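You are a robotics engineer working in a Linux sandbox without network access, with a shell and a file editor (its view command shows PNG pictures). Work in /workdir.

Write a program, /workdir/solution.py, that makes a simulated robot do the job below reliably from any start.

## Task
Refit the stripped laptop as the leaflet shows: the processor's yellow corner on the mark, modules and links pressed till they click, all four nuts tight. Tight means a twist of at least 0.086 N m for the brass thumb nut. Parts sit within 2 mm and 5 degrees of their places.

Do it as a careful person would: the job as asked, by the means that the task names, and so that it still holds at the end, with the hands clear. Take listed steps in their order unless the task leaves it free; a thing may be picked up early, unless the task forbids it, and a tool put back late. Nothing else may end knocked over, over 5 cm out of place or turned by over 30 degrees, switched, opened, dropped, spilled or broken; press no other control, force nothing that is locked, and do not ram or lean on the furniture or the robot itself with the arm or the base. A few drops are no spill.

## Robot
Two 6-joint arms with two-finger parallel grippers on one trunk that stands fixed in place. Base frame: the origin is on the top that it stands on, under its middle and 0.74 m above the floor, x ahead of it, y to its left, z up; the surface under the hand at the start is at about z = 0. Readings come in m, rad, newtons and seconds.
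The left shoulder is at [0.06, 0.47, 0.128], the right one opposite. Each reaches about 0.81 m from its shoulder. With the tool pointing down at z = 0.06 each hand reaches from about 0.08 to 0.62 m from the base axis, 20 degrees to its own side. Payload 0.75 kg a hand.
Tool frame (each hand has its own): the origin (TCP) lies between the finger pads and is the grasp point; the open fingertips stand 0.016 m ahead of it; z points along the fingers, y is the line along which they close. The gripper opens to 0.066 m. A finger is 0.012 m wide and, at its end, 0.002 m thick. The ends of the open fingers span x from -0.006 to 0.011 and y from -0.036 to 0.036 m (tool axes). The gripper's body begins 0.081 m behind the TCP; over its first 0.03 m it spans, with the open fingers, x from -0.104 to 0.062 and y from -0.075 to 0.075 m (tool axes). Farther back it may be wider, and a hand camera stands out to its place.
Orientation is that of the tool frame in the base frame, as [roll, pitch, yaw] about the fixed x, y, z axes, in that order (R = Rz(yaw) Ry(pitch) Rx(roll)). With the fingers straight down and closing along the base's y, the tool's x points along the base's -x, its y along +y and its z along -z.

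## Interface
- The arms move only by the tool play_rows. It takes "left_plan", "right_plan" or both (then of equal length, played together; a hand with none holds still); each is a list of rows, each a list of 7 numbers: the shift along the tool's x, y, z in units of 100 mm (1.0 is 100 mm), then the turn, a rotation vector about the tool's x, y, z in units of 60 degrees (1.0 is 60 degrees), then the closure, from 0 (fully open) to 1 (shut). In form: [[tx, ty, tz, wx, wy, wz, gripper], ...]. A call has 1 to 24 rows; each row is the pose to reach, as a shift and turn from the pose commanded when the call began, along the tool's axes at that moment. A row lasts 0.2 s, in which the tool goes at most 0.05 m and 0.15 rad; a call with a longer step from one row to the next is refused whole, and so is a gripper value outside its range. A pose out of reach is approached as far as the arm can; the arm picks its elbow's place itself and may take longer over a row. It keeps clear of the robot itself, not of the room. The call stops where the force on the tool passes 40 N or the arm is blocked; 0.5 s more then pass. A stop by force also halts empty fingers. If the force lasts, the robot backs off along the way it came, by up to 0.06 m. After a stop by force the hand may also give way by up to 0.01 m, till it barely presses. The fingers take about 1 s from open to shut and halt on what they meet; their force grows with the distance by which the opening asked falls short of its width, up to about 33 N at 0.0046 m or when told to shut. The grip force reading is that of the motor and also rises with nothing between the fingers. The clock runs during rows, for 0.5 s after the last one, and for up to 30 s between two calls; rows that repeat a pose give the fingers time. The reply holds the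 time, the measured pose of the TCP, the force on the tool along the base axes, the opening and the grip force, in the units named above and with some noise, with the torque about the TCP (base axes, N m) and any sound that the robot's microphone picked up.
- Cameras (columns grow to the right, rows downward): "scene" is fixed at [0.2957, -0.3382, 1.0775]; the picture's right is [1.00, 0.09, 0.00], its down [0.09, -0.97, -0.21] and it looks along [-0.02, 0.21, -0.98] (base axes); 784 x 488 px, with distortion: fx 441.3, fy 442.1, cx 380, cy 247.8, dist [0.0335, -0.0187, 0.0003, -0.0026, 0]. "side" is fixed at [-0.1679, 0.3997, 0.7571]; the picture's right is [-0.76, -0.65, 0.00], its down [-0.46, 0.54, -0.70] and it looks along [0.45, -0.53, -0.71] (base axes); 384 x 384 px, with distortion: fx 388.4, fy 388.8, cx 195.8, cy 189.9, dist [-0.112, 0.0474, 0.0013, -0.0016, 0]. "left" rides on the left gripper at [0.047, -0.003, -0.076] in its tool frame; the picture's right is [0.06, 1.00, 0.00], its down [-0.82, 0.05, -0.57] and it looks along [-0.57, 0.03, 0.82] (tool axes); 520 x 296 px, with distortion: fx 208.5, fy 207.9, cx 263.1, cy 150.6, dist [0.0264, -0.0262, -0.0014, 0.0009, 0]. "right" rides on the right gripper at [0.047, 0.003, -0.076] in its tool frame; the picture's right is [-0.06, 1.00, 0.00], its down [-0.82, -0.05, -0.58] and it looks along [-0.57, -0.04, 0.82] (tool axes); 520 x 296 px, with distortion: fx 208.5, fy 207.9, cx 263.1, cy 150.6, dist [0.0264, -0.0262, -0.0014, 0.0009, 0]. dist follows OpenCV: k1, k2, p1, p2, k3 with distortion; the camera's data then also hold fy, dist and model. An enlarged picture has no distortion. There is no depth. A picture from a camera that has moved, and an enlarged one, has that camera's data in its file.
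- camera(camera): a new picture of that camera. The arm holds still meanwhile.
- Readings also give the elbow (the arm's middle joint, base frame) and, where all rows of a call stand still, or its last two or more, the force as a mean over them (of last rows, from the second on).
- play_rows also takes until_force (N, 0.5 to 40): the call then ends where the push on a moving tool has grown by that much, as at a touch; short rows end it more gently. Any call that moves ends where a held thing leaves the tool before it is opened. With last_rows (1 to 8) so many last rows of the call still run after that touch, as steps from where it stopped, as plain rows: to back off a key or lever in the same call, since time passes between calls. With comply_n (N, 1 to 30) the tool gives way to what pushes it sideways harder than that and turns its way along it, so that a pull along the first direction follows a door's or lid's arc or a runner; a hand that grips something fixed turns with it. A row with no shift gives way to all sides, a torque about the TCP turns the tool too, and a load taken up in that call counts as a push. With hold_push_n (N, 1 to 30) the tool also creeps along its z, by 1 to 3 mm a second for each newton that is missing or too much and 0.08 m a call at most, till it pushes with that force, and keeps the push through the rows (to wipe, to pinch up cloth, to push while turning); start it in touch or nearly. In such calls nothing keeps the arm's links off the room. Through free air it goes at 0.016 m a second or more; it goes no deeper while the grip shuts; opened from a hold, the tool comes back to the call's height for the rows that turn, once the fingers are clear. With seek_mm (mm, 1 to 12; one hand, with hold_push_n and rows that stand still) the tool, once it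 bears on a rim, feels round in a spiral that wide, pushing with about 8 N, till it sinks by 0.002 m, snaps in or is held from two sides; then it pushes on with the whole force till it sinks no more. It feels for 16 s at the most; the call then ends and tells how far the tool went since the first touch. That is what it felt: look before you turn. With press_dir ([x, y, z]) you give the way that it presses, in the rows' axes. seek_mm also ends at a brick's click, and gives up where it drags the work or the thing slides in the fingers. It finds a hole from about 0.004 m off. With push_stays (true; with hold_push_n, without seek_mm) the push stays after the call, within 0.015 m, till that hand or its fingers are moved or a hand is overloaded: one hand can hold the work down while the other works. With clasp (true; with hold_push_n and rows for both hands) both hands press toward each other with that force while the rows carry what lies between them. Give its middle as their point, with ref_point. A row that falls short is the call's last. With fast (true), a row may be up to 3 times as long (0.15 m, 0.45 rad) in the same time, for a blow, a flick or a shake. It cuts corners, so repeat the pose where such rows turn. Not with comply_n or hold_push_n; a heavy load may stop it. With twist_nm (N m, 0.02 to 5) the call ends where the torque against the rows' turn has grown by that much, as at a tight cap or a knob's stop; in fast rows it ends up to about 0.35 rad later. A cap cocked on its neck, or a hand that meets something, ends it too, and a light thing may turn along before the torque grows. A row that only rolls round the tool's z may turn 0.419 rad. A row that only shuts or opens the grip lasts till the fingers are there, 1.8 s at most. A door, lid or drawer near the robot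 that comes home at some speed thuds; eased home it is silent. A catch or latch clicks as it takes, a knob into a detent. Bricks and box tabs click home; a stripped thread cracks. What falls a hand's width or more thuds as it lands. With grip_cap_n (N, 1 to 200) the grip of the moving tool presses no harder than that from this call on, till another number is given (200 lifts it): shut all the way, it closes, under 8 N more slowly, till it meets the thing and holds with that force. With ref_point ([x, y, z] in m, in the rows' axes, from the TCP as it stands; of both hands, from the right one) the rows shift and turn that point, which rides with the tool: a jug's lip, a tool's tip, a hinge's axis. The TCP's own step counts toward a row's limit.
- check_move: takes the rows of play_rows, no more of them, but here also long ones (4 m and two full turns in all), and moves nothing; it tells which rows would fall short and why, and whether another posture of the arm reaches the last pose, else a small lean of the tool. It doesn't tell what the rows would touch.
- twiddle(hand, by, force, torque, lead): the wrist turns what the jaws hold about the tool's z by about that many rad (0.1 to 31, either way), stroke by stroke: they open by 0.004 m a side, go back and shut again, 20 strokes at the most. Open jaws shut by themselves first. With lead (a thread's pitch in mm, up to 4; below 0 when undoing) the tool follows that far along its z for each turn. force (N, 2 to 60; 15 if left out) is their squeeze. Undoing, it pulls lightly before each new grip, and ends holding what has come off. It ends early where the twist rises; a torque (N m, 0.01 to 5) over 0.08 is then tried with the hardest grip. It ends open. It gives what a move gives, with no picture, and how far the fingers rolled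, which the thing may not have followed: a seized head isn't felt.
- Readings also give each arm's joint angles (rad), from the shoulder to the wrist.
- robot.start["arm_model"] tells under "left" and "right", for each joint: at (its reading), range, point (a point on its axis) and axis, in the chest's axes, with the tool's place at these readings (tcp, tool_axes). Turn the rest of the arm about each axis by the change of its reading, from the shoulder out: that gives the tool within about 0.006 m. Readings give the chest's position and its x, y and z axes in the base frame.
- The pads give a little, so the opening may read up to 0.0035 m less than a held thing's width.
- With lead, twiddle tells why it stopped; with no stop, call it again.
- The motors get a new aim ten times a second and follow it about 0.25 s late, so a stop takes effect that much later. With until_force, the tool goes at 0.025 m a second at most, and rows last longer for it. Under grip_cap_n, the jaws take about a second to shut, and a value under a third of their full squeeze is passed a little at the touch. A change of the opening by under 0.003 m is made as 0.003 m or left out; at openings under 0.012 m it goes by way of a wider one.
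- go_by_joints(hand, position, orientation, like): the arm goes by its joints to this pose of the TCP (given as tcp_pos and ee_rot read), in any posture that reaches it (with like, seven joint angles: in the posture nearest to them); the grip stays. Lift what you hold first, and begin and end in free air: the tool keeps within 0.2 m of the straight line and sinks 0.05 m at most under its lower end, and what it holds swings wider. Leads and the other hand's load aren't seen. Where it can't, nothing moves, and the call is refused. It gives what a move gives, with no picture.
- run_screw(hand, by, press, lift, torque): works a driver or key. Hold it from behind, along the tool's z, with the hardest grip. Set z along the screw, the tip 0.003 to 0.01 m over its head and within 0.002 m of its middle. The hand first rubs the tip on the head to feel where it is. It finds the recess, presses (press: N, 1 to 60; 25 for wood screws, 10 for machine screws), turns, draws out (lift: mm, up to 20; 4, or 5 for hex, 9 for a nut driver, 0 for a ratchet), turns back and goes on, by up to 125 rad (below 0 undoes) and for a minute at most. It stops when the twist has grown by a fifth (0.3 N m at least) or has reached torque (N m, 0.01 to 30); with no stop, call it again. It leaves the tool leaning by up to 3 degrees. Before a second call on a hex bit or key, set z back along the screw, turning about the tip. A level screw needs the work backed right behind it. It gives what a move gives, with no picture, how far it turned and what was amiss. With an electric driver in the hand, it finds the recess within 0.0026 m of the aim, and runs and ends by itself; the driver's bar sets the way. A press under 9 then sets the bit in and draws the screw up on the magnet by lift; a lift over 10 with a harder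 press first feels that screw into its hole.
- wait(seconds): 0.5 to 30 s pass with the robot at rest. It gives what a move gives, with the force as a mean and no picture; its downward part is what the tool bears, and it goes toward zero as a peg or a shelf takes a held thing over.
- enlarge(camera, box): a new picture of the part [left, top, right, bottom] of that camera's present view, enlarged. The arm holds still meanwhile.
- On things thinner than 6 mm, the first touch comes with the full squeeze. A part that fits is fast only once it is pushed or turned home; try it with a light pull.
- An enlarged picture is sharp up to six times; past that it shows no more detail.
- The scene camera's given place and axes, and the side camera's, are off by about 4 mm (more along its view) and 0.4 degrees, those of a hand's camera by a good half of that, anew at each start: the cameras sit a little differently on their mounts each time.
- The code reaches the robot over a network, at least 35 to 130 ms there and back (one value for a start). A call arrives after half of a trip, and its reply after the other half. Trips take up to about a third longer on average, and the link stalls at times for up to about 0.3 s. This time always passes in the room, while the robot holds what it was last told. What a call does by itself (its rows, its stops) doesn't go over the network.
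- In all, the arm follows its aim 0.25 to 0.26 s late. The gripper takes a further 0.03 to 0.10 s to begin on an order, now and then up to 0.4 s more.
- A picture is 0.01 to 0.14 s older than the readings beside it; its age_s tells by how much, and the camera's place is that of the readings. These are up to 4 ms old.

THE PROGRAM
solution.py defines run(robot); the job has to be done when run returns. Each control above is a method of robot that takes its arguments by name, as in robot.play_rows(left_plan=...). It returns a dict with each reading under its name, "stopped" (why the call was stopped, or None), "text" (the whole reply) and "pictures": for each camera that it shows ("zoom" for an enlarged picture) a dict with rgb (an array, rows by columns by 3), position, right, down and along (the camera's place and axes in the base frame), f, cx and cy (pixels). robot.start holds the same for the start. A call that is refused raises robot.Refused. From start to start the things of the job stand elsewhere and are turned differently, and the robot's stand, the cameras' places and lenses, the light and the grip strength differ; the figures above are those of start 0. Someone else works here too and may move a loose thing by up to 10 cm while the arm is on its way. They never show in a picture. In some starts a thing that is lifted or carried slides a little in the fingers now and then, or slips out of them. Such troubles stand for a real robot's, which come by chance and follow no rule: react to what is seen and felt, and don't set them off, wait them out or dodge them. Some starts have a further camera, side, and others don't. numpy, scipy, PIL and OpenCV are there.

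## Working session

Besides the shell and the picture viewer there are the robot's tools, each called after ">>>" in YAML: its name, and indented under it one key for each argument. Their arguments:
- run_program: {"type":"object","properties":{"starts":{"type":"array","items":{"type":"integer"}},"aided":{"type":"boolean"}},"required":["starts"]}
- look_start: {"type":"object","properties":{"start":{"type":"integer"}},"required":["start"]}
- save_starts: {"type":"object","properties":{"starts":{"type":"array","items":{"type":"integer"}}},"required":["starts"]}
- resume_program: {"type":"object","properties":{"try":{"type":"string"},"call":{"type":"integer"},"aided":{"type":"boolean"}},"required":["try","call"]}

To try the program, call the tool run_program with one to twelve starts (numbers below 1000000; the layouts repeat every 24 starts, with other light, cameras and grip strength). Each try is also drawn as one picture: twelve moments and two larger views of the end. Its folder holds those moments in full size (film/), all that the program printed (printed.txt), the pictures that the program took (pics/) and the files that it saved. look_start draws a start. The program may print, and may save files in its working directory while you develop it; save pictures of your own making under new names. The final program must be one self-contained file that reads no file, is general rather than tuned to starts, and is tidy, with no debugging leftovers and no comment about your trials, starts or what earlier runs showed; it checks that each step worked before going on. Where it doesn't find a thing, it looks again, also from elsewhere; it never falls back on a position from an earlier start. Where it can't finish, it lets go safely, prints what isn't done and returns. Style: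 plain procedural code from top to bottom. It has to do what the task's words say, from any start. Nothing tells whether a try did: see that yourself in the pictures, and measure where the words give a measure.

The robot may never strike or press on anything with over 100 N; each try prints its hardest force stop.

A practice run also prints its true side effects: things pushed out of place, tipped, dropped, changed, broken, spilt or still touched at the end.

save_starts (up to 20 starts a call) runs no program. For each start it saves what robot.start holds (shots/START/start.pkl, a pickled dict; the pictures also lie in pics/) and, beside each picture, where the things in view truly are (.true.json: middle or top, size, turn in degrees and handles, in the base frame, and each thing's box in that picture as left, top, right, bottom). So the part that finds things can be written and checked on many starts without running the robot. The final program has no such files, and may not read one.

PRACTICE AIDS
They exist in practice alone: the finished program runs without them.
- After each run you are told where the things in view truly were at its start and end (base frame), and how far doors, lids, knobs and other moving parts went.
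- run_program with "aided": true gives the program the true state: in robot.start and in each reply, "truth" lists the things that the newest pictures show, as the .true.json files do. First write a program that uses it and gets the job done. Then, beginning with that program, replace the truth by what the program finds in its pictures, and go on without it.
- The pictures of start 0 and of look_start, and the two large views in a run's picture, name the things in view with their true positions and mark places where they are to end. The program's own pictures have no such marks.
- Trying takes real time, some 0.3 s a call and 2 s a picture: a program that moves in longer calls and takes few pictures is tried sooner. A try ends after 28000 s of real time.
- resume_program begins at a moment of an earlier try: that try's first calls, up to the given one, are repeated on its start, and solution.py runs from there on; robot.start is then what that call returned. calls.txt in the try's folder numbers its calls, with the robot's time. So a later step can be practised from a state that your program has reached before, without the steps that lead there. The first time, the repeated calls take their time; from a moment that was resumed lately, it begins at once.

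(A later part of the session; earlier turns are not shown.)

```bash
cd /workdir && cat dev/dbg.py dbg.sh mk.sh dev/s.py dev/m.py dev/lib.py dev/t50.py dev/t51.py dev/t52.py; ls runs | tail -20
```

```text
# ================= development wrapper (never in the final file)
import time, pickle, os, traceback
from PIL import Image
np.set_printoptions(precision=1, suppress=True, linewidth=200)
_LOG = open("log.txt", "w"); _S = {"keys": set(), "n": 0, "t": 0.0, "truth": None, "depth": 0, "pic": 0, "cell": None}
_NAME = {'blue marked speaker':'blue speaker','red marked speaker':'red speaker','blower fan':'fan','purple port board':'port board','copper heat sink':'heat sink','solid state drive':'drive','flat battery':'battery','brass thumb nut':'nut'}
def log(*a):
    print(f"{_S['n']:4d} {_S['t']:6.0f}", " " * _S["depth"], *a, file=_LOG, flush=True)
def _p(T):
    L = inverse(_S["cell"]["laptop"]) @ T if _S["cell"] and "laptop" in _S["cell"] else T
    return f"[{L[0,3]/MM:.1f} {L[1,3]/MM:.1f} {L[2,3]/MM:.1f} h{heading(L)/DEG:.1f} t{tilt_of(L)/DEG:.1f}]"
def _g(g):
    return f"{g[:3]/MM}{g[3:]/DEG}"
class _Proxy:
    def __init__(s, r): s.r = r; s.start = r.start; s.Refused = r.Refused; _S["keys"] |= set(r.start)
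    def __getattr__(s, name):
        def call(**k):
            _S["n"] += 1
            rep = getattr(s.r, name)(**k)
            _S["t"] = rep.get("time", _S["t"]); _S["truth"] = rep.get("truth", _S["truth"]); _S["rep"] = rep
            odd = {key: v for key, v in rep.items() if key not in _S["keys"] and "mean" not in key and "joints allow" not in key and key not in ("truth", "stops so far", "every row is in reach")}
            if name == "twiddle": log("twiddle", k, rep["text"][:1500].replace("\n", " | "))
            elif rep.get("stopped") or (odd and name != "enlarge"): log("REPLY", name, rep.get("stopped"), str(odd)[:400])
            return rep
        return call
def _overlay(view, model, T, covers=()):
    im = view["rgb"].clip(0, 255).astype("u1").copy()
    m = edge_matches(view, model, T, covers, 3)
    if m is not None:
        off, w, _ = edge_terms(m, T, 0.8)
        for p, ww, w0 in zip(m["spot"], w, m["weight"]):
            cv2.circle(im, tuple(int(x) for x in p * 16), 10, (0, 255, 0) if ww > 0.4 * w0 else (255, 0, 255), -1, cv2.LINE_AA, 4)
    return im
def _save(tag, view, model=None, T=None, covers=(), **extra):
    _S["pic"] += 1; f = f"d{_S['pic']:03d}_{tag}"
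    if SAVE:
        Image.fromarray(_overlay(view, model, T, covers) if model else view["rgb"].clip(0, 255).astype("u1")).save(f + ".jpg", quality=90)
    if SAVE > 1:
        pickle.dump(dict(view={k: (v.clip(0, 255).astype("u1") if k == "rgb" else v) for k, v in view.items()}, T=T, **extra), open(f + ".pkl", "wb"))
    return f
def _wrap(name, after=None, before=None):
    if name not in globals(): return
    inner = globals()[name]
    def outer(*a, **k):
        pre = before(*a, **k) if before else None
        t0 = time.process_time(); _S["depth"] += 1; _S.setdefault("stack", []).append(name)
        try: r = inner(*a, **k)
        finally: _S["depth"] -= 1; _S["stack"].pop()
        if after:
            try: after(r, pre, time.process_time() - t0, *a, **k)
            except Exception: log("dbg error", traceback.format_exc()[-300:])
        return r
    globals()[name] = outer
def _kind(model):
    return next((n for n, k in _S["cell"]["kinds"].items() if k["model"] is model), "other").replace(" ", "")
def _truth(name, T):
    best = None
    for t in (_S["truth"] or {}).get("things", []) if isinstance(_S["truth"], dict) else (_S["truth"] or []):
        if _NAME.get(t["name"], t["name"]) == name:
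            d = np.array(t["centre"]) - T[:3, 3]
            if best is None or norm(d) < norm(best[0]): best = d, t
    return "" if best is None else f"truth {np.array(best[1]['centre'])/MM} z{best[1].get('foot_top_z')} yaw {best[1].get('yaw')} tilt {best[1].get('tilt')}"
def _a_match(r, pre, dt, views, model, guess, doubt, search, covers=(), prior=None):
    if not {"recognise", "sightings", "find_laptop"} & set(_S["stack"]):
        log("match", _kind(model), _p(r[0]), f"s{r[1]:.2f}", "d", _g(gap(guess, r[0])), _save(_kind(model), views[-1], model, r[0], covers, guess=guess))
def _a_rec(r, pre, dt, views, kind, guess, search, covers=()):
    if "sightings" not in _S["stack"]:
        log("recognise", _kind(kind["model"]), _p(r[0]), f"s{r[1]:.2f}", "d", _g(gap(guess, r[0])), _save("r" + _kind(kind["model"]), views[-1], kind["model"], r[0], covers, guess=guess))
def _b_learn(arm, view, *a, **k): return true_tool(arm, view["q"]) @ TIP
def _a_learn(r, pre, dt, arm, view, model, place=None, covers=()):
    T = true_tool(arm, view["q"]) if place is None else place
    share = fit([view], model, T, [1e-6] * 6, 0, covers)[1]
    log("learn", arm["hand"], r, f"share {share:.2f}", "tip moved", _g(gap(pre, true_tool(arm, view["q"]) @ TIP)), _save("learn", view, model, T, covers, cov=[(_kind(m), t) for m, t in covers], nprisms=len(_S["cell"]["prisms"]), errors=arm["errors"], hand=arm["hand"]))
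def _a_plan(r, pre, dt, cell, thing, seat):
    log("plan", thing["kind"]["name"], _p(thing["pose"]), r and f"{r['arm']['hand']} lean {r['lean']/DEG:.0f} cost {r['cost']:.1f} final {r['final']} open {r['opening']/MM:.0f} hold {r['hold'][:3,3]/MM} goal {_p(r['goal'])}", f"{dt:.0f}s")
def _tip(arm, target):
    return f"off {(true_tool(arm) @ TIP - target @ TIP)[:3, 3] / MM} rot {gap(target, true_tool(arm))[3:] / DEG} F {arm['force']}"
def _a_survey(r, pre, dt, cell, view, *a):
    log("survey", f"{dt:.0f}s", _save("survey", view))
    for t in cell["loose"][pre:]: log("   ", _kind(t["kind"]["model"]), _p(t["pose"]))
def _b_fit(cell, name, number):
    log("=====", name, number); _S["cell"] = cell
    _dump(cell)
def _dump(cell):
    pickle.dump({k: v for k, v in cell.items() if k != "robot"}, open(f"cell{_S['n']}.pkl", "wb"))
def _load(robot, path):
    cell = pickle.load(open("/workdir/runs/" + path, "rb")); cell["robot"] = robot; _S["cell"] = cell
    _S["n"] = int(path.split("cell")[1][:-4]); fresh = all_kinds()
    for name, kind in cell["kinds"].items(): kind.update(fresh[name])
    return cell
def _a_fit(r, pre, dt, cell, name, number):
    t = cell["fitted"][-1] if r else None
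    log("RESULT", name, number, r, t and _p(t["pose"]), t and _truth(name, t["pose"]))
def _b_park(cell, *a, **k): _S["cell"] = cell
_wrap("park", lambda r, p, dt, cell, arm, *a, **k: log("park", arm["hand"]), _b_park)
_wrap("match", _a_match); _wrap("recognise", _a_rec); _wrap("sightings"); _wrap("learn", _a_learn, _b_learn); _wrap("plan", _a_plan)
_wrap("find_laptop", lambda r, p, dt, cell: log("laptop", cell["laptop"][:3, 3] / MM, heading(cell["laptop"]) / DEG, f"{dt:.0f}s"))
_wrap("survey", _a_survey, lambda cell, *a: len(cell["loose"])); _wrap("fit_part", _a_fit, _b_fit)
_wrap("calibrate", lambda r, p, dt, cell, arm: log("calibrated", r, arm["errors"] * 1000))
def _b_target(cell, arm, target, *a, **k): _S["target"] = target; return _S["n"]
_wrap("steer", lambda r, p, dt, cell, arm, target, *a, **k: log("steer", r, _S["n"] - p, _tip(arm, target)), _b_target)
_wrap("lower", lambda r, p, dt, cell, arm, target, *a, **k: log("lower", _S["n"] - p, _tip(arm, target)), _b_target)
_FINE = open("fine.txt", "w"); _PLAYS = []
def _a_play(r, pre, dt, cell, arm, aims, *a, **k):
    _PLAYS.append((_S["n"], _S["t"], arm["hand"], list(_S["stack"]), pre[0], pre[1], np.array(aims), arm["q"], arm["force"], r))
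    if {"steer", "lower", "push"} & set(_S["stack"]):
        print(_S["n"], _S["stack"][-1], arm["hand"][0], len(aims), _tip(arm, _S["target"]), "dcmd", (aims[-1] - pre[0] - pre[1]) * 1000, "dq", (arm["q"] - pre[0]) * 1000, "lead", arm["lead"] * 1000, file=_FINE, flush=True)
_wrap("play", _a_play, lambda cell, arm, *a, **k: (arm["q"], arm["lead"]))
_wrap("push", lambda r, p, dt, cell, arm, force, *a, **k: log("push", force, r, _tip(arm, _S["target"]), cell["heard"]))
_wrap("travel", lambda r, p, dt, cell, arm, tool: log("travel", r, _tip(arm, tool)))
_wrap("set_opening", lambda r, p, dt, cell, arm, o, *a, **k: log("opening", f"{o/MM:.1f} -> {arm['opening']/MM:.1f} grip {_S['rep'].get(arm['hand'] + '_finger_force')}"))
for _n in ("spot", "take", "put", "inspect", "tighten", "thread_on", "withstands_pull", "withstands_twist", "grip_anew", "put_back"):
    _wrap(_n, lambda r, p, dt, *a, _n=_n, **k: log(_n, "->", r))
def _st(cell, arm): return f"q6 {arm['q'][5]:.3f} twist {arm['twist']} tip {(inverse(cell['laptop']) @ true_tool(arm) @ TIP @ pose([2.4*MM,0,0]))[:3, 3] / MM} lead {arm['lead'] * 1000} F {arm['force']} {arm['opening']/MM:.1f}"
_wrap("stroke", lambda r, p, dt, cell, arm, seat, *a, **k: log("stroke", r and r[:90], _st(cell, arm), cell["heard"]))
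_wrap("play", lambda r, p, dt, cell, arm, *t, **k: "withstands_twist" in _S["stack"] and log("twist", _st(cell, arm)))
_run = run
def run(robot):
    try: _run(_Proxy(robot))
    except BaseException:
        log(traceback.format_exc()); print("CRASH")
    finally: pickle.dump(_PLAYS, open("plays.pkl", "wb"))
    log("END")
START = int(os.getcwd().split("start")[-1].split("/")[0]) if "start" in os.getcwd() else -1
SAVE = 2
#!/bin/bash
# usage: dbg.sh 'python lines appended'
cat /workdir/src/[a-y]_*.py /workdir/dev/dbg.py > /workdir/solution.py; echo "$1" >> /workdir/solution.py; python -m py_compile /workdir/solution.py
#!/bin/bash
cat "$@" > /workdir/solution.py
import sys,glob,re,collections
# s.py RUN... : per part summary
rows=collections.OrderedDict()
for r in sys.argv[1:]:
  for d in sorted(glob.glob(f"/workdir/runs/{int(r):03d}_start*"), key=lambda d:int(d.split("start")[-1].split("_")[0])):
    L=open(d+"/log.txt").read().split("\n"); cur=None
    for l in L:
        m=re.match(r"\s*(\d+)\s+(\d+)\s+(.*)",l)
        if not m: continue
        n,t,x=int(m[1]),int(m[2]),m[3]
        if x.startswith("====="): cur=dict(name=x[6:],t=t,n=n,plan=0,take=0,takeF=0,hold=0,push=0,spotF=0,fmax=0)
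        elif cur:
            if x.startswith("take ->"): cur["take" if "True" in x else "takeF"]+=1
            if x.startswith("spot -> False"): cur["spotF"]+=1
            if x.startswith("lower"): cur["hold"]+=1
            if x.startswith("push") and not x.startswith("push -"): cur["push"]+=1
            f=re.search(r"F \[\s*(\S+)\s+(\S+)\s+(\S+?)\s*\]",x)
            if f: cur["fmax"]=max(cur["fmax"],float(f[3]))
            if x.startswith("RESULT"):
                p=re.search(r"\[[^\]]*\]",x)
                rows.setdefault(cur["name"],[]).append(f"{d.split('/')[-1].replace('_start',':'):9s}{'OK ' if ' True' in x else 'BAD'} {p[0] if p else '':36s} {t-cur['t']:4d}s n{cur['n']:<5d} take {cur['take']}/{cur['takeF']} spotF {cur['spotF']} lower {cur['hold']} push {cur['push']} F{cur['fmax']:.0f}")
for k,v in rows.items():
    print(k)
    for x in v: print("   ",x)
import sys,glob,numpy as np,cv2
from PIL import Image,ImageDraw
# m.py run ncol width n1 n2 ...
a=sys.argv[1].split(":");run=sorted(glob.glob(f"/workdir/runs/{int(a[0]):03d}_start{a[1] if len(a)>1 else chr(42)}"))[0];n=int(sys.argv[2]);w=int(sys.argv[3]);ims=[]
for k in sys.argv[4:]:
    f=glob.glob(f'{run}/d{int(k):03d}_*.jpg')[0];im=Image.open(f);im=im.resize((w,int(w*im.size[1]/im.size[0])),Image.LANCZOS);ImageDraw.Draw(im).text((3,3),f.split('/')[-1],fill=(255,255,0));ims.append(np.array(im))
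h=max(i.shape[0] for i in ims);W=np.zeros((h*((len(ims)+n-1)//n),w*n,3),'u1')
for k,i in enumerate(ims): W[k//n*h:k//n*h+i.shape[0],k%n*w:k%n*w+w]=i
Image.fromarray(W).save('/tmp/a.jpg',quality=92)
import sys, glob, pickle, time
src = "".join(open(f).read() for f in sorted(glob.glob("/workdir/src/[a-y]_*.py")))
exec(compile(src, "src", "exec"))
from PIL import Image, ImageDraw
np.set_printoptions(precision=1, suppress=True, linewidth=200)
def rundir(r):
    a = r.split(":"); return sorted(glob.glob(f"/workdir/runs/{int(a[0]):03d}_start{a[1] if len(a) > 1 else '*'}"))[0]
def ld(r, n):
    f = glob.glob(f"{rundir(r)}/d{int(n):03d}_*.pkl")[0]; d = pickle.load(open(f, "rb")); d["view"]["rgb"] = d["view"]["rgb"].astype(np.float32); d["file"] = f; return d
def cellof(r, n): return pickle.load(open(f"{rundir(r)}/cell{n}.pkl", "rb"))
def g(x): return f"{x[:3]/MM}{x[3:]/DEG}"
def overlay(view, model, T, covers=()):
    im = view["rgb"].clip(0, 255).astype("u1").copy()
    m = edge_matches(view, model, T, covers, 3)
    if m is not None:
        off, w, _ = edge_terms(m, T, 0.8)
        for p, ww, w0 in zip(m["spot"], w, m["weight"]):
            cv2.circle(im, tuple(int(x) for x in p * 16), 10, (0, 255, 0) if ww > 0.4 * w0 else (255, 0, 255), -1, cv2.LINE_AA, 4)
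    return im
def mont(ims, n, w, out="/tmp/a.jpg"):
    ims = [np.array(Image.fromarray(np.asarray(i).clip(0,255).astype("u1")).resize((w, int(w * i.shape[0] / i.shape[1])), Image.LANCZOS)) for i in ims]
    h = max(i.shape[0] for i in ims); W = np.zeros((h * ((len(ims) + n - 1) // n), w * n, 3), "u1")
    for k, i in enumerate(ims): W[k // n * h:k // n * h + i.shape[0], k % n * w:k % n * w + w] = i
    Image.fromarray(W).save(out, quality=92)
exec(open("/workdir/dev/lib.py").read())
P=pickle.load(open(rundir(sys.argv[1])+"/plays.pkl","rb"))
a,b=int(sys.argv[2]),int(sys.argv[3])
for n,t,h,st,q0,l0,aims,q,F,r in P:
    if a<=n<=b: print(n,int(t),h[0],"/".join(s[:8] for s in st[-2:]),len(aims),"q",np.round(q,2).tolist(),"lead",(aims[-1]-q)*1000,"F",F,r and r[:20])
exec(open("/workdir/dev/lib.py").read())
r=sys.argv[1]
cell=cellof(r,sorted(int(f.split("cell")[1][:-4]) for f in glob.glob(rundir(r)+"/cell*.pkl"))[0])
n=int(sorted(glob.glob(rundir(r)+"/d*survey.pkl"))[0].split("/d")[-1][:3]); v=ld(r,n)["view"]
K=all_kinds(); ims=[]
for name in ("nut","toppled nut"):
    for place,score in sightings(v,K[name],carry(cell["laptop"], [0, 0.015, 0.009]), (0.32, 0.53),7):
        L=inverse(cell["laptop"])@place
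        print(name,L[:3,3]/MM,round(heading(L)/DEG),round(tilt_of(L)/DEG),round(score,2))
        c=cropped(v,corners(K[name]["model"],place,0.012)); ims.append(c["rgb"])
mont(ims,7,200)
exec(open("/workdir/dev/lib.py").read())
import re
for r in ("24:14","24:3"):
    P=pickle.load(open(rundir(r)+"/plays.pkl","rb"))
    marks=[(int(l.split()[0]),l.split("=====")[1].strip()) for l in open(rundir(r)+"/log.txt") if "=====" in l]
    print([( [m for k,m in marks if k<n][-1][:6], F[2]) for n,t,h,st,q0,l0,aims,q,F,res in P if st[-2:]==["take","play"]])
K=all_kinds(); names={k.replace(" ",""):k for k in K}
for r in ("24:3","24:14","24:2"):
  for f in sorted(glob.glob(rundir(r)+"/d*_r*.pkl")):
    tag=f.split("_")[-1][1:-4]
    if tag not in names or tag=="topplednut": continue
    d=ld(r,f.split("/d")[-1][:3]); k=K[names[tag]]
    t=time.time(); a=recognise([d["view"]],k,d["guess"],0.012); t1=time.time()
    b=sightings(d["view"],k,d["guess"][:3,3],0.02,1); t2=time.time()
    if not b or abs(a[1]-b[0][1])>0.04 or norm(gap(a[0],b[0][0])[:3])>0.001: print(r,f.split("/")[-1],f"{a[1]:.2f} {t1-t:.1f}s", b and f"{b[0][1]:.2f} {t2-t1:.1f}s {g(gap(a[0],b[0][0]))}")
019_start14
020_start14
020_start3
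021_start14
021_start3
021_start5
022_start14
022_start2
022_start3
022_start5
023_start12
023_start14
023_start22
023_start3
023_start5
023_start7
024_start0
024_start14
024_start2
024_start3
```

```bash
cd /workdir && python dev/s.py 24 | cut -c1-140; grep -n -v -E "opening|travel|learn|match" runs/024_start14/log.txt | awk '/===== nut 0/,/===== nut 1/' | cut -c1-230 | tail -75
```

```text
blue speaker 0
    024:0    OK  [-137.4 -76.0 17.3 h-0.0 t0.4]         51s n53    take 1/0 spotF 0 lower 2 push 0 F10
    024:2    OK  [-138.1 -76.1 17.4 h-0.6 t0.7]         52s n57    take 1/0 spotF 0 lower 2 push 0 F9
    024:3    OK  [-138.5 -76.3 17.6 h0.1 t1.3]          51s n57    take 1/0 spotF 0 lower 2 push 0 F8
    024:14   OK  [-138.2 -75.3 17.1 h0.1 t1.2]          45s n56    take 1/0 spotF 0 lower 2 push 0 F10
red speaker 0
    024:0    OK  [138.4 -75.7 17.8 h0.2 t0.3]           45s n100   take 1/0 spotF 0 lower 2 push 0 F11
    024:2    OK  [138.2 -76.1 17.4 h0.1 t0.3]           54s n100   take 1/0 spotF 0 lower 2 push 0 F14
    024:3    OK  [137.6 -75.9 17.6 h-0.2 t1.4]          46s n100   take 1/0 spotF 0 lower 2 push 0 F6
    024:14   OK  [138.6 -76.0 17.4 h-0.2 t1.4]          44s n97    take 1/0 spotF 0 lower 2 push 0 F7
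fan 0
    024:0    OK  [-120.2 65.8 16.9 h0.0 t0.3]           49s n141   take 1/0 spotF 0 lower 2 push 0 F6
    024:2    OK  [-119.6 66.2 16.8 h-0.2 t0.2]          47s n145   take 1/0 spotF 0 lower 2 push 0 F10
    024:3    OK  [-119.8 65.8 17.1 h0.3 t0.5]           46s n141   take 1/0 spotF 0 lower 2 push 0 F6
    024:14   OK  [-120.5 65.9 17.1 h0.2 t0.3]           43s n136   take 1/0 spotF 0 lower 2 push 0 F8
fan 1
    024:0    OK  [120.3 66.0 17.1 h-0.1 t0.3]           42s n188   take 1/0 spotF 0 lower 2 push 0 F10
    024:2    OK  [119.6 66.3 16.9 h0.1 t0.4]            46s n190   take 1/0 spotF 0 lower 2 push 0 F10
    024:3    OK  [119.6 65.8 16.6 h-0.0 t0.2]           54s n187   take 1/0 spotF 0 lower 2 push 0 F7
    024:14   OK  [119.5 66.2 16.8 h0.1 t0.2]            45s n179   take 1/0 spotF 0 lower 2 push 0 F9
port board 0
    024:0    BAD                                       627s n230   take 10/0 spotF 0 lower 60 push 0 F10
    024:2    OK  [129.1 10.2 17.2 h-0.1 t0.2]           47s n236   take 1/0 spotF 0 lower 3 push 0 F7
    024:3    OK  [128.8 9.9 17.1 h-0.2 t0.1]            45s n236   take 1/0 spotF 0 lower 2 push 0 F6
    024:14   OK  [129.1 10.2 16.8 h0.0 t0.2]           121s n220   take 2/0 spotF 0 lower 10 push 0 F13
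processor 0
    024:2    OK  [-0.0 61.7 22.6 h-0.1 t0.1]            71s n285   take 1/0 spotF 0 lower 6 push 0 F11
    024:3    OK  [0.1 62.6 22.5 h-0.2 t0.4]            163s n281   take 3/0 spotF 0 lower 10 push 0 F11
    024:14   OK  [0.4 61.8 22.7 h0.0 t0.3]              38s n357   take 1/0 spotF 0 lower 2 push 0 F8
heat sink 0
    024:2    OK  [-0.1 62.0 18.0 h0.1 t0.1]             39s n364   take 1/0 spotF 0 lower 2 push 0 F7
    024:3    OK  [-0.2 61.3 17.8 h0.1 t0.4]             54s n457   take 1/0 spotF 0 lower 2 push 0 F10
    024:14   OK  [0.2 62.1 18.0 h0.0 t0.3]              60s n395   take 1/0 spotF 0 lower 4 push 0 F8
nut 0
    024:2    OK  [33.1 46.1 29.7 h-0.1 t0.4]           391s n405   take 2/0 spotF 0 lower 12 push 0 F12
    024:3    OK  [32.9 46.4 29.6 h-0.4 t0.5]           364s n512   take 2/0 spotF 0 lower 11 push 0 F12
    024:14   OK  [32.6 45.7 29.6 h0.0 t0.1]            315s n460   take 2/0 spotF 0 lower 10 push 0 F14
nut 1
    024:2    BAD                                         0s n629   take 0/0 spotF 0 lower 0 push 0 F0
    024:3    OK  [-33.1 45.9 30.1 h-0.3 t0.3]          392s n720   take 2/0 spotF 0 lower 11 push 0 F10
    024:14   OK  [-32.6 46.0 30.0 h0.3 t0.5]           378s n633   take 2/0 spotF 0 lower 11 push 0 F10
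radio card 0
    024:3    OK  [120.0 -31.1 23.1 h0.1 t0.2]           73s n936   take 1/0 spotF 0 lower 3 push 0 F8
    024:14   OK  [119.8 -31.0 23.3 h2.2 t0.3]           83s n880   take 1/0 spotF 0 lower 3 push 1 F19
drive 0
    024:3    OK  [-119.0 15.1 22.9 h0.1 t1.0]           80s n1000  take 1/0 spotF 0 lower 3 push 3 F20
    024:14   OK  [-119.0 15.2 22.6 h-0.4 t0.7]          74s n955   take 1/0 spotF 0 lower 3 push 3 F18
drive 1
    024:3    OK  [-118.9 -22.9 23.2 h-0.0 t0.5]        113s n1077  take 2/0 spotF 0 lower 4 push 4 F21
    024:14   OK  [-119.0 -23.2 23.8 h0.2 t0.3]          66s n1024  take 1/0 spotF 0 lower 3 push 4 F22
memory module 0
    024:3    OK  [-40.0 11.2 23.1 h-0.1 t1.2]           70s n1188  take 1/0 spotF 0 lower 3 push 3 F20
    024:14   OK  [-40.0 11.1 22.7 h-0.2 t1.3]           80s n1087  take 1/0 spotF 0 lower 4 push 2 F17
memory module 1
    024:3    OK  [40.0 11.2 22.7 h-0.4 t1.0]           147s n1254  take 2/0 spotF 0 lower 9 push 2 F14
    024:14   OK  [39.9 11.3 22.7 h0.2 t0.8]            116s n1167  take 1/0 spotF 0 lower 7 push 4 F18
battery 0
    024:3    OK  [0.4 -69.9 17.5 h0.1 t0.4]             59s n1408  take 1/0 spotF 0 lower 3 push 0 F11
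    024:14   OK  [-0.2 -69.7 17.1 h0.1 t0.3]            53s n1300  take 1/0 spotF 0 lower 3 push 0 F11
nut 2
    024:3    OK  [101.0 -70.0 30.2 h-0.1 t0.3]         319s n1467  take 2/0 spotF 0 lower 10 push 0 F13
    024:14   OK  [100.7 -70.1 30.5 h-0.5 t0.1]         259s n1358  take 1/0 spotF 0 lower 8 push 0 F11
nut 3
    024:3    OK  [-100.8 -69.6 31.3 h0.3 t0.3]         312s n1639  take 2/0 spotF 0 lower 10 push 0 F13
    024:14   OK  [-101.1 -69.8 30.3 h-0.0 t0.3]        273s n1494  take 1/0 spotF 0 lower 8 push 0 F12
red link 0
    024:3    OK  [0.0 -28.9 22.2 h0.0 t1.8]            129s n1816  take 2/0 spotF 0 lower 5 push 2 F16
    024:14   OK  [0.0 -29.2 22.2 h-0.5 t1.0]            69s n1647  take 1/0 spotF 0 lower 3 push 3 F18
yellow link 0
    024:3    OK  [96.1 10.3 22.7 h-0.1 t1.5]            62s n1927  take 1/0 spotF 0 lower 3 push 2 F17
    024:14   OK  [96.1 9.9 22.1 h0.3 t0.5]              65s n1709  take 1/0 spotF 0 lower 3 push 3 F19
328: 460    498  ===== nut 0
329: 461    498   plan nut [-103.6 -147.4 12.3 h95.7 t0.1] left lean 20 cost 2.9 final False open 31 hold [ 3.7  1.  19. ] goal [35.0 -70.0 17.0 h140.0 t0.0] 8s
330: 463    512     park right
333: 467    518    recognise nut [-103.7 -145.4 3.2 h97.7 t0.0] s0.78 d [ 2.1 -0.1 -9.1][-0.  -0.1  2. ] d105_rnut
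334: 467    518    recognise topplednut [-103.4 -147.9 4.3 h95.9 t0.0] s0.13 d [-0.5 -0.2 -7.9][-0.  -0.1  0.2] d106_rtopplednut
335: 467    518   spot -> True
336: 468    518   plan nut [-103.7 -145.4 3.2 h97.7 t0.0] left lean 10 cost 2.9 final False open 31 hold [ 3.   0.8 19.2] goal [0.0 -70.0 17.0 h120.0 t0.0] 9s
340: 479    537    steer True 8 off [-0.6  1.4 -1.8] rot [-0.4  0.  -0. ] F [-0.5  2.2  1.6]
341: 479    537    lower 0 off [-0.6  1.4  0.7] rot [-0.4  0.  -0. ] F [-0.5  2.2  1.6]
343: 481    541   take -> True
347: 490    548    steer True 5 off [-0.2  1.1  0.8] rot [-0.4 -0.1  0.1] F [-2.2  4.6  0.6]
348: 493    551    lower 3 off [ 1.2 -1.8  1. ] rot [ 0.2 -0.  -0. ] F [-1.   4.2  6.6]
349: 493    551   put -> True
351: 497    555    REPLY check_move None {'right hand would fall short': 'row 5, 6, 7, 8, 9, 10 (row 5: the arm would meet the other arm; short by 0.059 m and 0.0 rad; no clear posture reaches the last pose from here; it does with
352: 497    555   plan nut [1.8 -68.8 18.0 h120.1 t0.0] right lean 0 cost 0.2 final True open 31 hold [ 1.7 -1.7 19. ] goal [33.0 46.0 36.6 h60.0 t0.0] 1s
353: 499    562     park left
356: 503    568    recognise nut [2.0 -68.8 17.7 h121.1 t0.0] s0.74 d [-0.1 -0.2 -0.3][-0.  -0.   1.1] d110_rnut
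357: 503    568    recognise topplednut [3.4 -71.1 18.5 h121.7 t0.0] s0.33 d [-2.8 -0.3  0.5][-0.  -0.   1.7] d111_rtopplednut
358: 503    568   spot -> True
359: 504    568   plan nut [2.0 -68.8 17.7 h121.1 t0.0] right lean 0 cost 0.0 final True open 31 hold [ 1.7 -1.7 19. ] goal [33.0 46.0 36.6 h60.0 t0.0] 1s
363: 515    579    steer True 8 off [ 0.3 -0.7  0.5] rot [-0.3  0.1 -0. ] F [0.8 0.1 2.3]
364: 516    580    lower 1 off [ 0.6 -2.4 -2.1] rot [ 0.3 -0.2 -0. ] F [-0.7 -2.9 -0.1]
366: 518    584   take -> True
370: 528    598     steer True 5 off [-0.2 -0.3  0.1] rot [-0.   0.1  0. ] F [0.3 1.  1.9]
371: 531    601     lower 3 off [-0.8 -1.6 -3.3] rot [-0.3 -0.5 -0.3] F [-2.2 -3.5  6. ]
372: 531    601    put -> True
373: 533    610    stroke None q6 2.744 twist 0.01 tip [36.2 45.9 32.9] lead [  1.9  -2.1  -1.5   4.  -13.1   6.8] F [-3.5 -5.7 14.2] 13.0 []
374: 534    611     push -2.5 None off [ 2.4 -3.6 -4.3] rot [ -0.7  -0.7 -45.5] F [-5.6 -8.   4.2] []
375: 535    612     push -2.5 None off [ 2.5 -3.5 -4.3] rot [ -0.7  -0.7 -45.5] F [-2.9 -4.4  3.4] []
376: 536    613     push -2.5 None off [ 2.5 -3.5 -4.3] rot [ -0.7  -0.7 -45.5] F [-4.5 -5.4 -0.6] []
377: 537    614     push -2.5 None off [ 2.5 -3.5 -4.3] rot [ -0.7  -0.6 -45.4] F [-5.5 -7.4 -4. ] []
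378: 538    616     push -2.5 None off [ 2.5 -3.5 -4.3] rot [ -0.7  -0.7 -45.5] F [-3.5 -5.7 -3.8] []
379: 539    616     push -2.5 None off [ 2.5 -3.4 -4.3] rot [ -0.8  -0.6 -45.3] F [-2.4 -4.8 -6.6] []
380: 540    618    withstands_pull -> True
381: 540    618   thread_on -> True
383: 550    636     steer True 6 off [-1.  -0.2 -1.6] rot [ 0.  -0.1 -0. ] F [-0.7  0.   0.6]
384: 551    637     lower 1 off [-1.  -0.4  0.4] rot [ 0.  -0.3 -0.1] F [-0.5 -1.3  1.5]
386: 552    639    grip_anew -> True
387: 554    650    stroke None q6 2.744 twist 0.07 tip [34.1 46.2 34.1] lead [ 2.3 -7.  -2.6  3.2 -6.9  6.9] F [-2.9 -4.4  5.5] 13.0 []
389: 566    669     steer True 8 off [0.4 0.1 0.1] rot [-0.1  0.   0.2] F [-0.2 -0.3  1.9]
390: 567    670     lower 1 off [-0.2 -0.4  0. ] rot [-0.1  0.   0.1] F [0.9 1.3 1.8]
392: 568    672    grip_anew -> True
393: 570    682    stroke None q6 2.739 twist -0.01 tip [33.4 46.2 34. ] lead [  1.1 -10.1   6.7   6.1 -13.5   3.1] F [ 0.1 -0.2 10.5] 13.0 []
395: 579    699     steer True 5 off [0.1 0.3 0.3] rot [-0.1  0.1  0.2] F [1.2 0.1 1.6]
396: 580    699     lower 1 off [0.3 0.5 0.2] rot [-0.1  0.1  0.2] F [-0.8  1.2  1.9]
398: 581    701    grip_anew -> True
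399: 583    711    stroke None q6 2.734 twist 0.03 tip [32.8 46.4 34.3] lead [ 3.1 -7.2  4.7  2.5 -7.4  5.3] F [1.6 1.  9.7] 13.0 []
401: 593    730     steer True 6 off [-0.4 -1.  -0.8] rot [-0.1 -0.2  0.1] F [ 0.2 -1.1  1.9]
402: 594    730     lower 1 off [ 0.  -0.5  0.4] rot [0. 0. 0.] F [0.2 1.  2.6]
404: 595    732    grip_anew -> True
405: 597    742    stroke None q6 2.742 twist 0.01 tip [33.1 46.6 34.2] lead [ -0.3 -10.2   4.3   3.8 -10.    3.2] F [ 0.5  1.4 10.7] 13.0 []
407: 606    759     steer True 5 off [-0.4  0.6  0. ] rot [ 0.   0.1 -0.1] F [1.2 1.4 2.3]
408: 607    760     lower 1 off [0.7 0.1 0. ] rot [0. 0. 0.] F [-0.3  1.   2. ]
410: 608    761    grip_anew -> True
411: 610    772    stroke None q6 2.739 twist 0.05 tip [32.3 46.6 34.1] lead [ 0.6 -7.5  3.6  1.7 -5.6  6.3] F [0.3 0.5 9.9] 13.0 []
413: 620    790     steer True 6 off [ 0.6 -0.9  0.5] rot [ 0.2 -0.4  0.2] F [0.8 0.7 1.7]
414: 621    791     lower 1 off [-0.2 -1.   0.5] rot [-0.1 -0.3  0.2] F [0.6 1.  1.1]
416: 622    792    grip_anew -> True
417: 624    804       REPLY play_rows stopped in row 16 (right hand): the torque grew by the amount asked; the commanded pose is now the measured one {'stopped in row 16 (right hand)': 'the torque grew by the amount asked; the com
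418: 624    804    stroke stopped in row 16 (right hand): the torque grew by the amount asked; the commanded pose is q6 2.402 twist -0.09 tip [33.6 46.6 34.3] lead [0. 0. 0. 0. 0. 0.] F [-0.1  1.3 -1.5] 13.0 []
419: 626    806     twist q6 2.393 twist 0.05 tip [33.6 46.7 34.3] lead [  0.1 -21.4  -7.9   0.1   0.7  21.1] F [ 2.8  3.5 -8.3] 13.0
420: 627    807     twist q6 2.397 twist 0.02 tip [33.7 46.7 34.3] lead [  0.9 -22.   -7.   -1.5  -1.   29.4] F [ 2.5  2.8 -8.6] 13.0
421: 627    807    withstands_twist -> True
422: 627    807   tighten -> True
428: 633    813   inspect -> True
429: 633    813  RESULT nut 0 True [32.6 45.7 29.6 h0.0 t0.1] truth [351. -74.  34.] z[0.029, 0.038] yaw -145.0 tilt 0
430: 633    813  ===== nut 1
```

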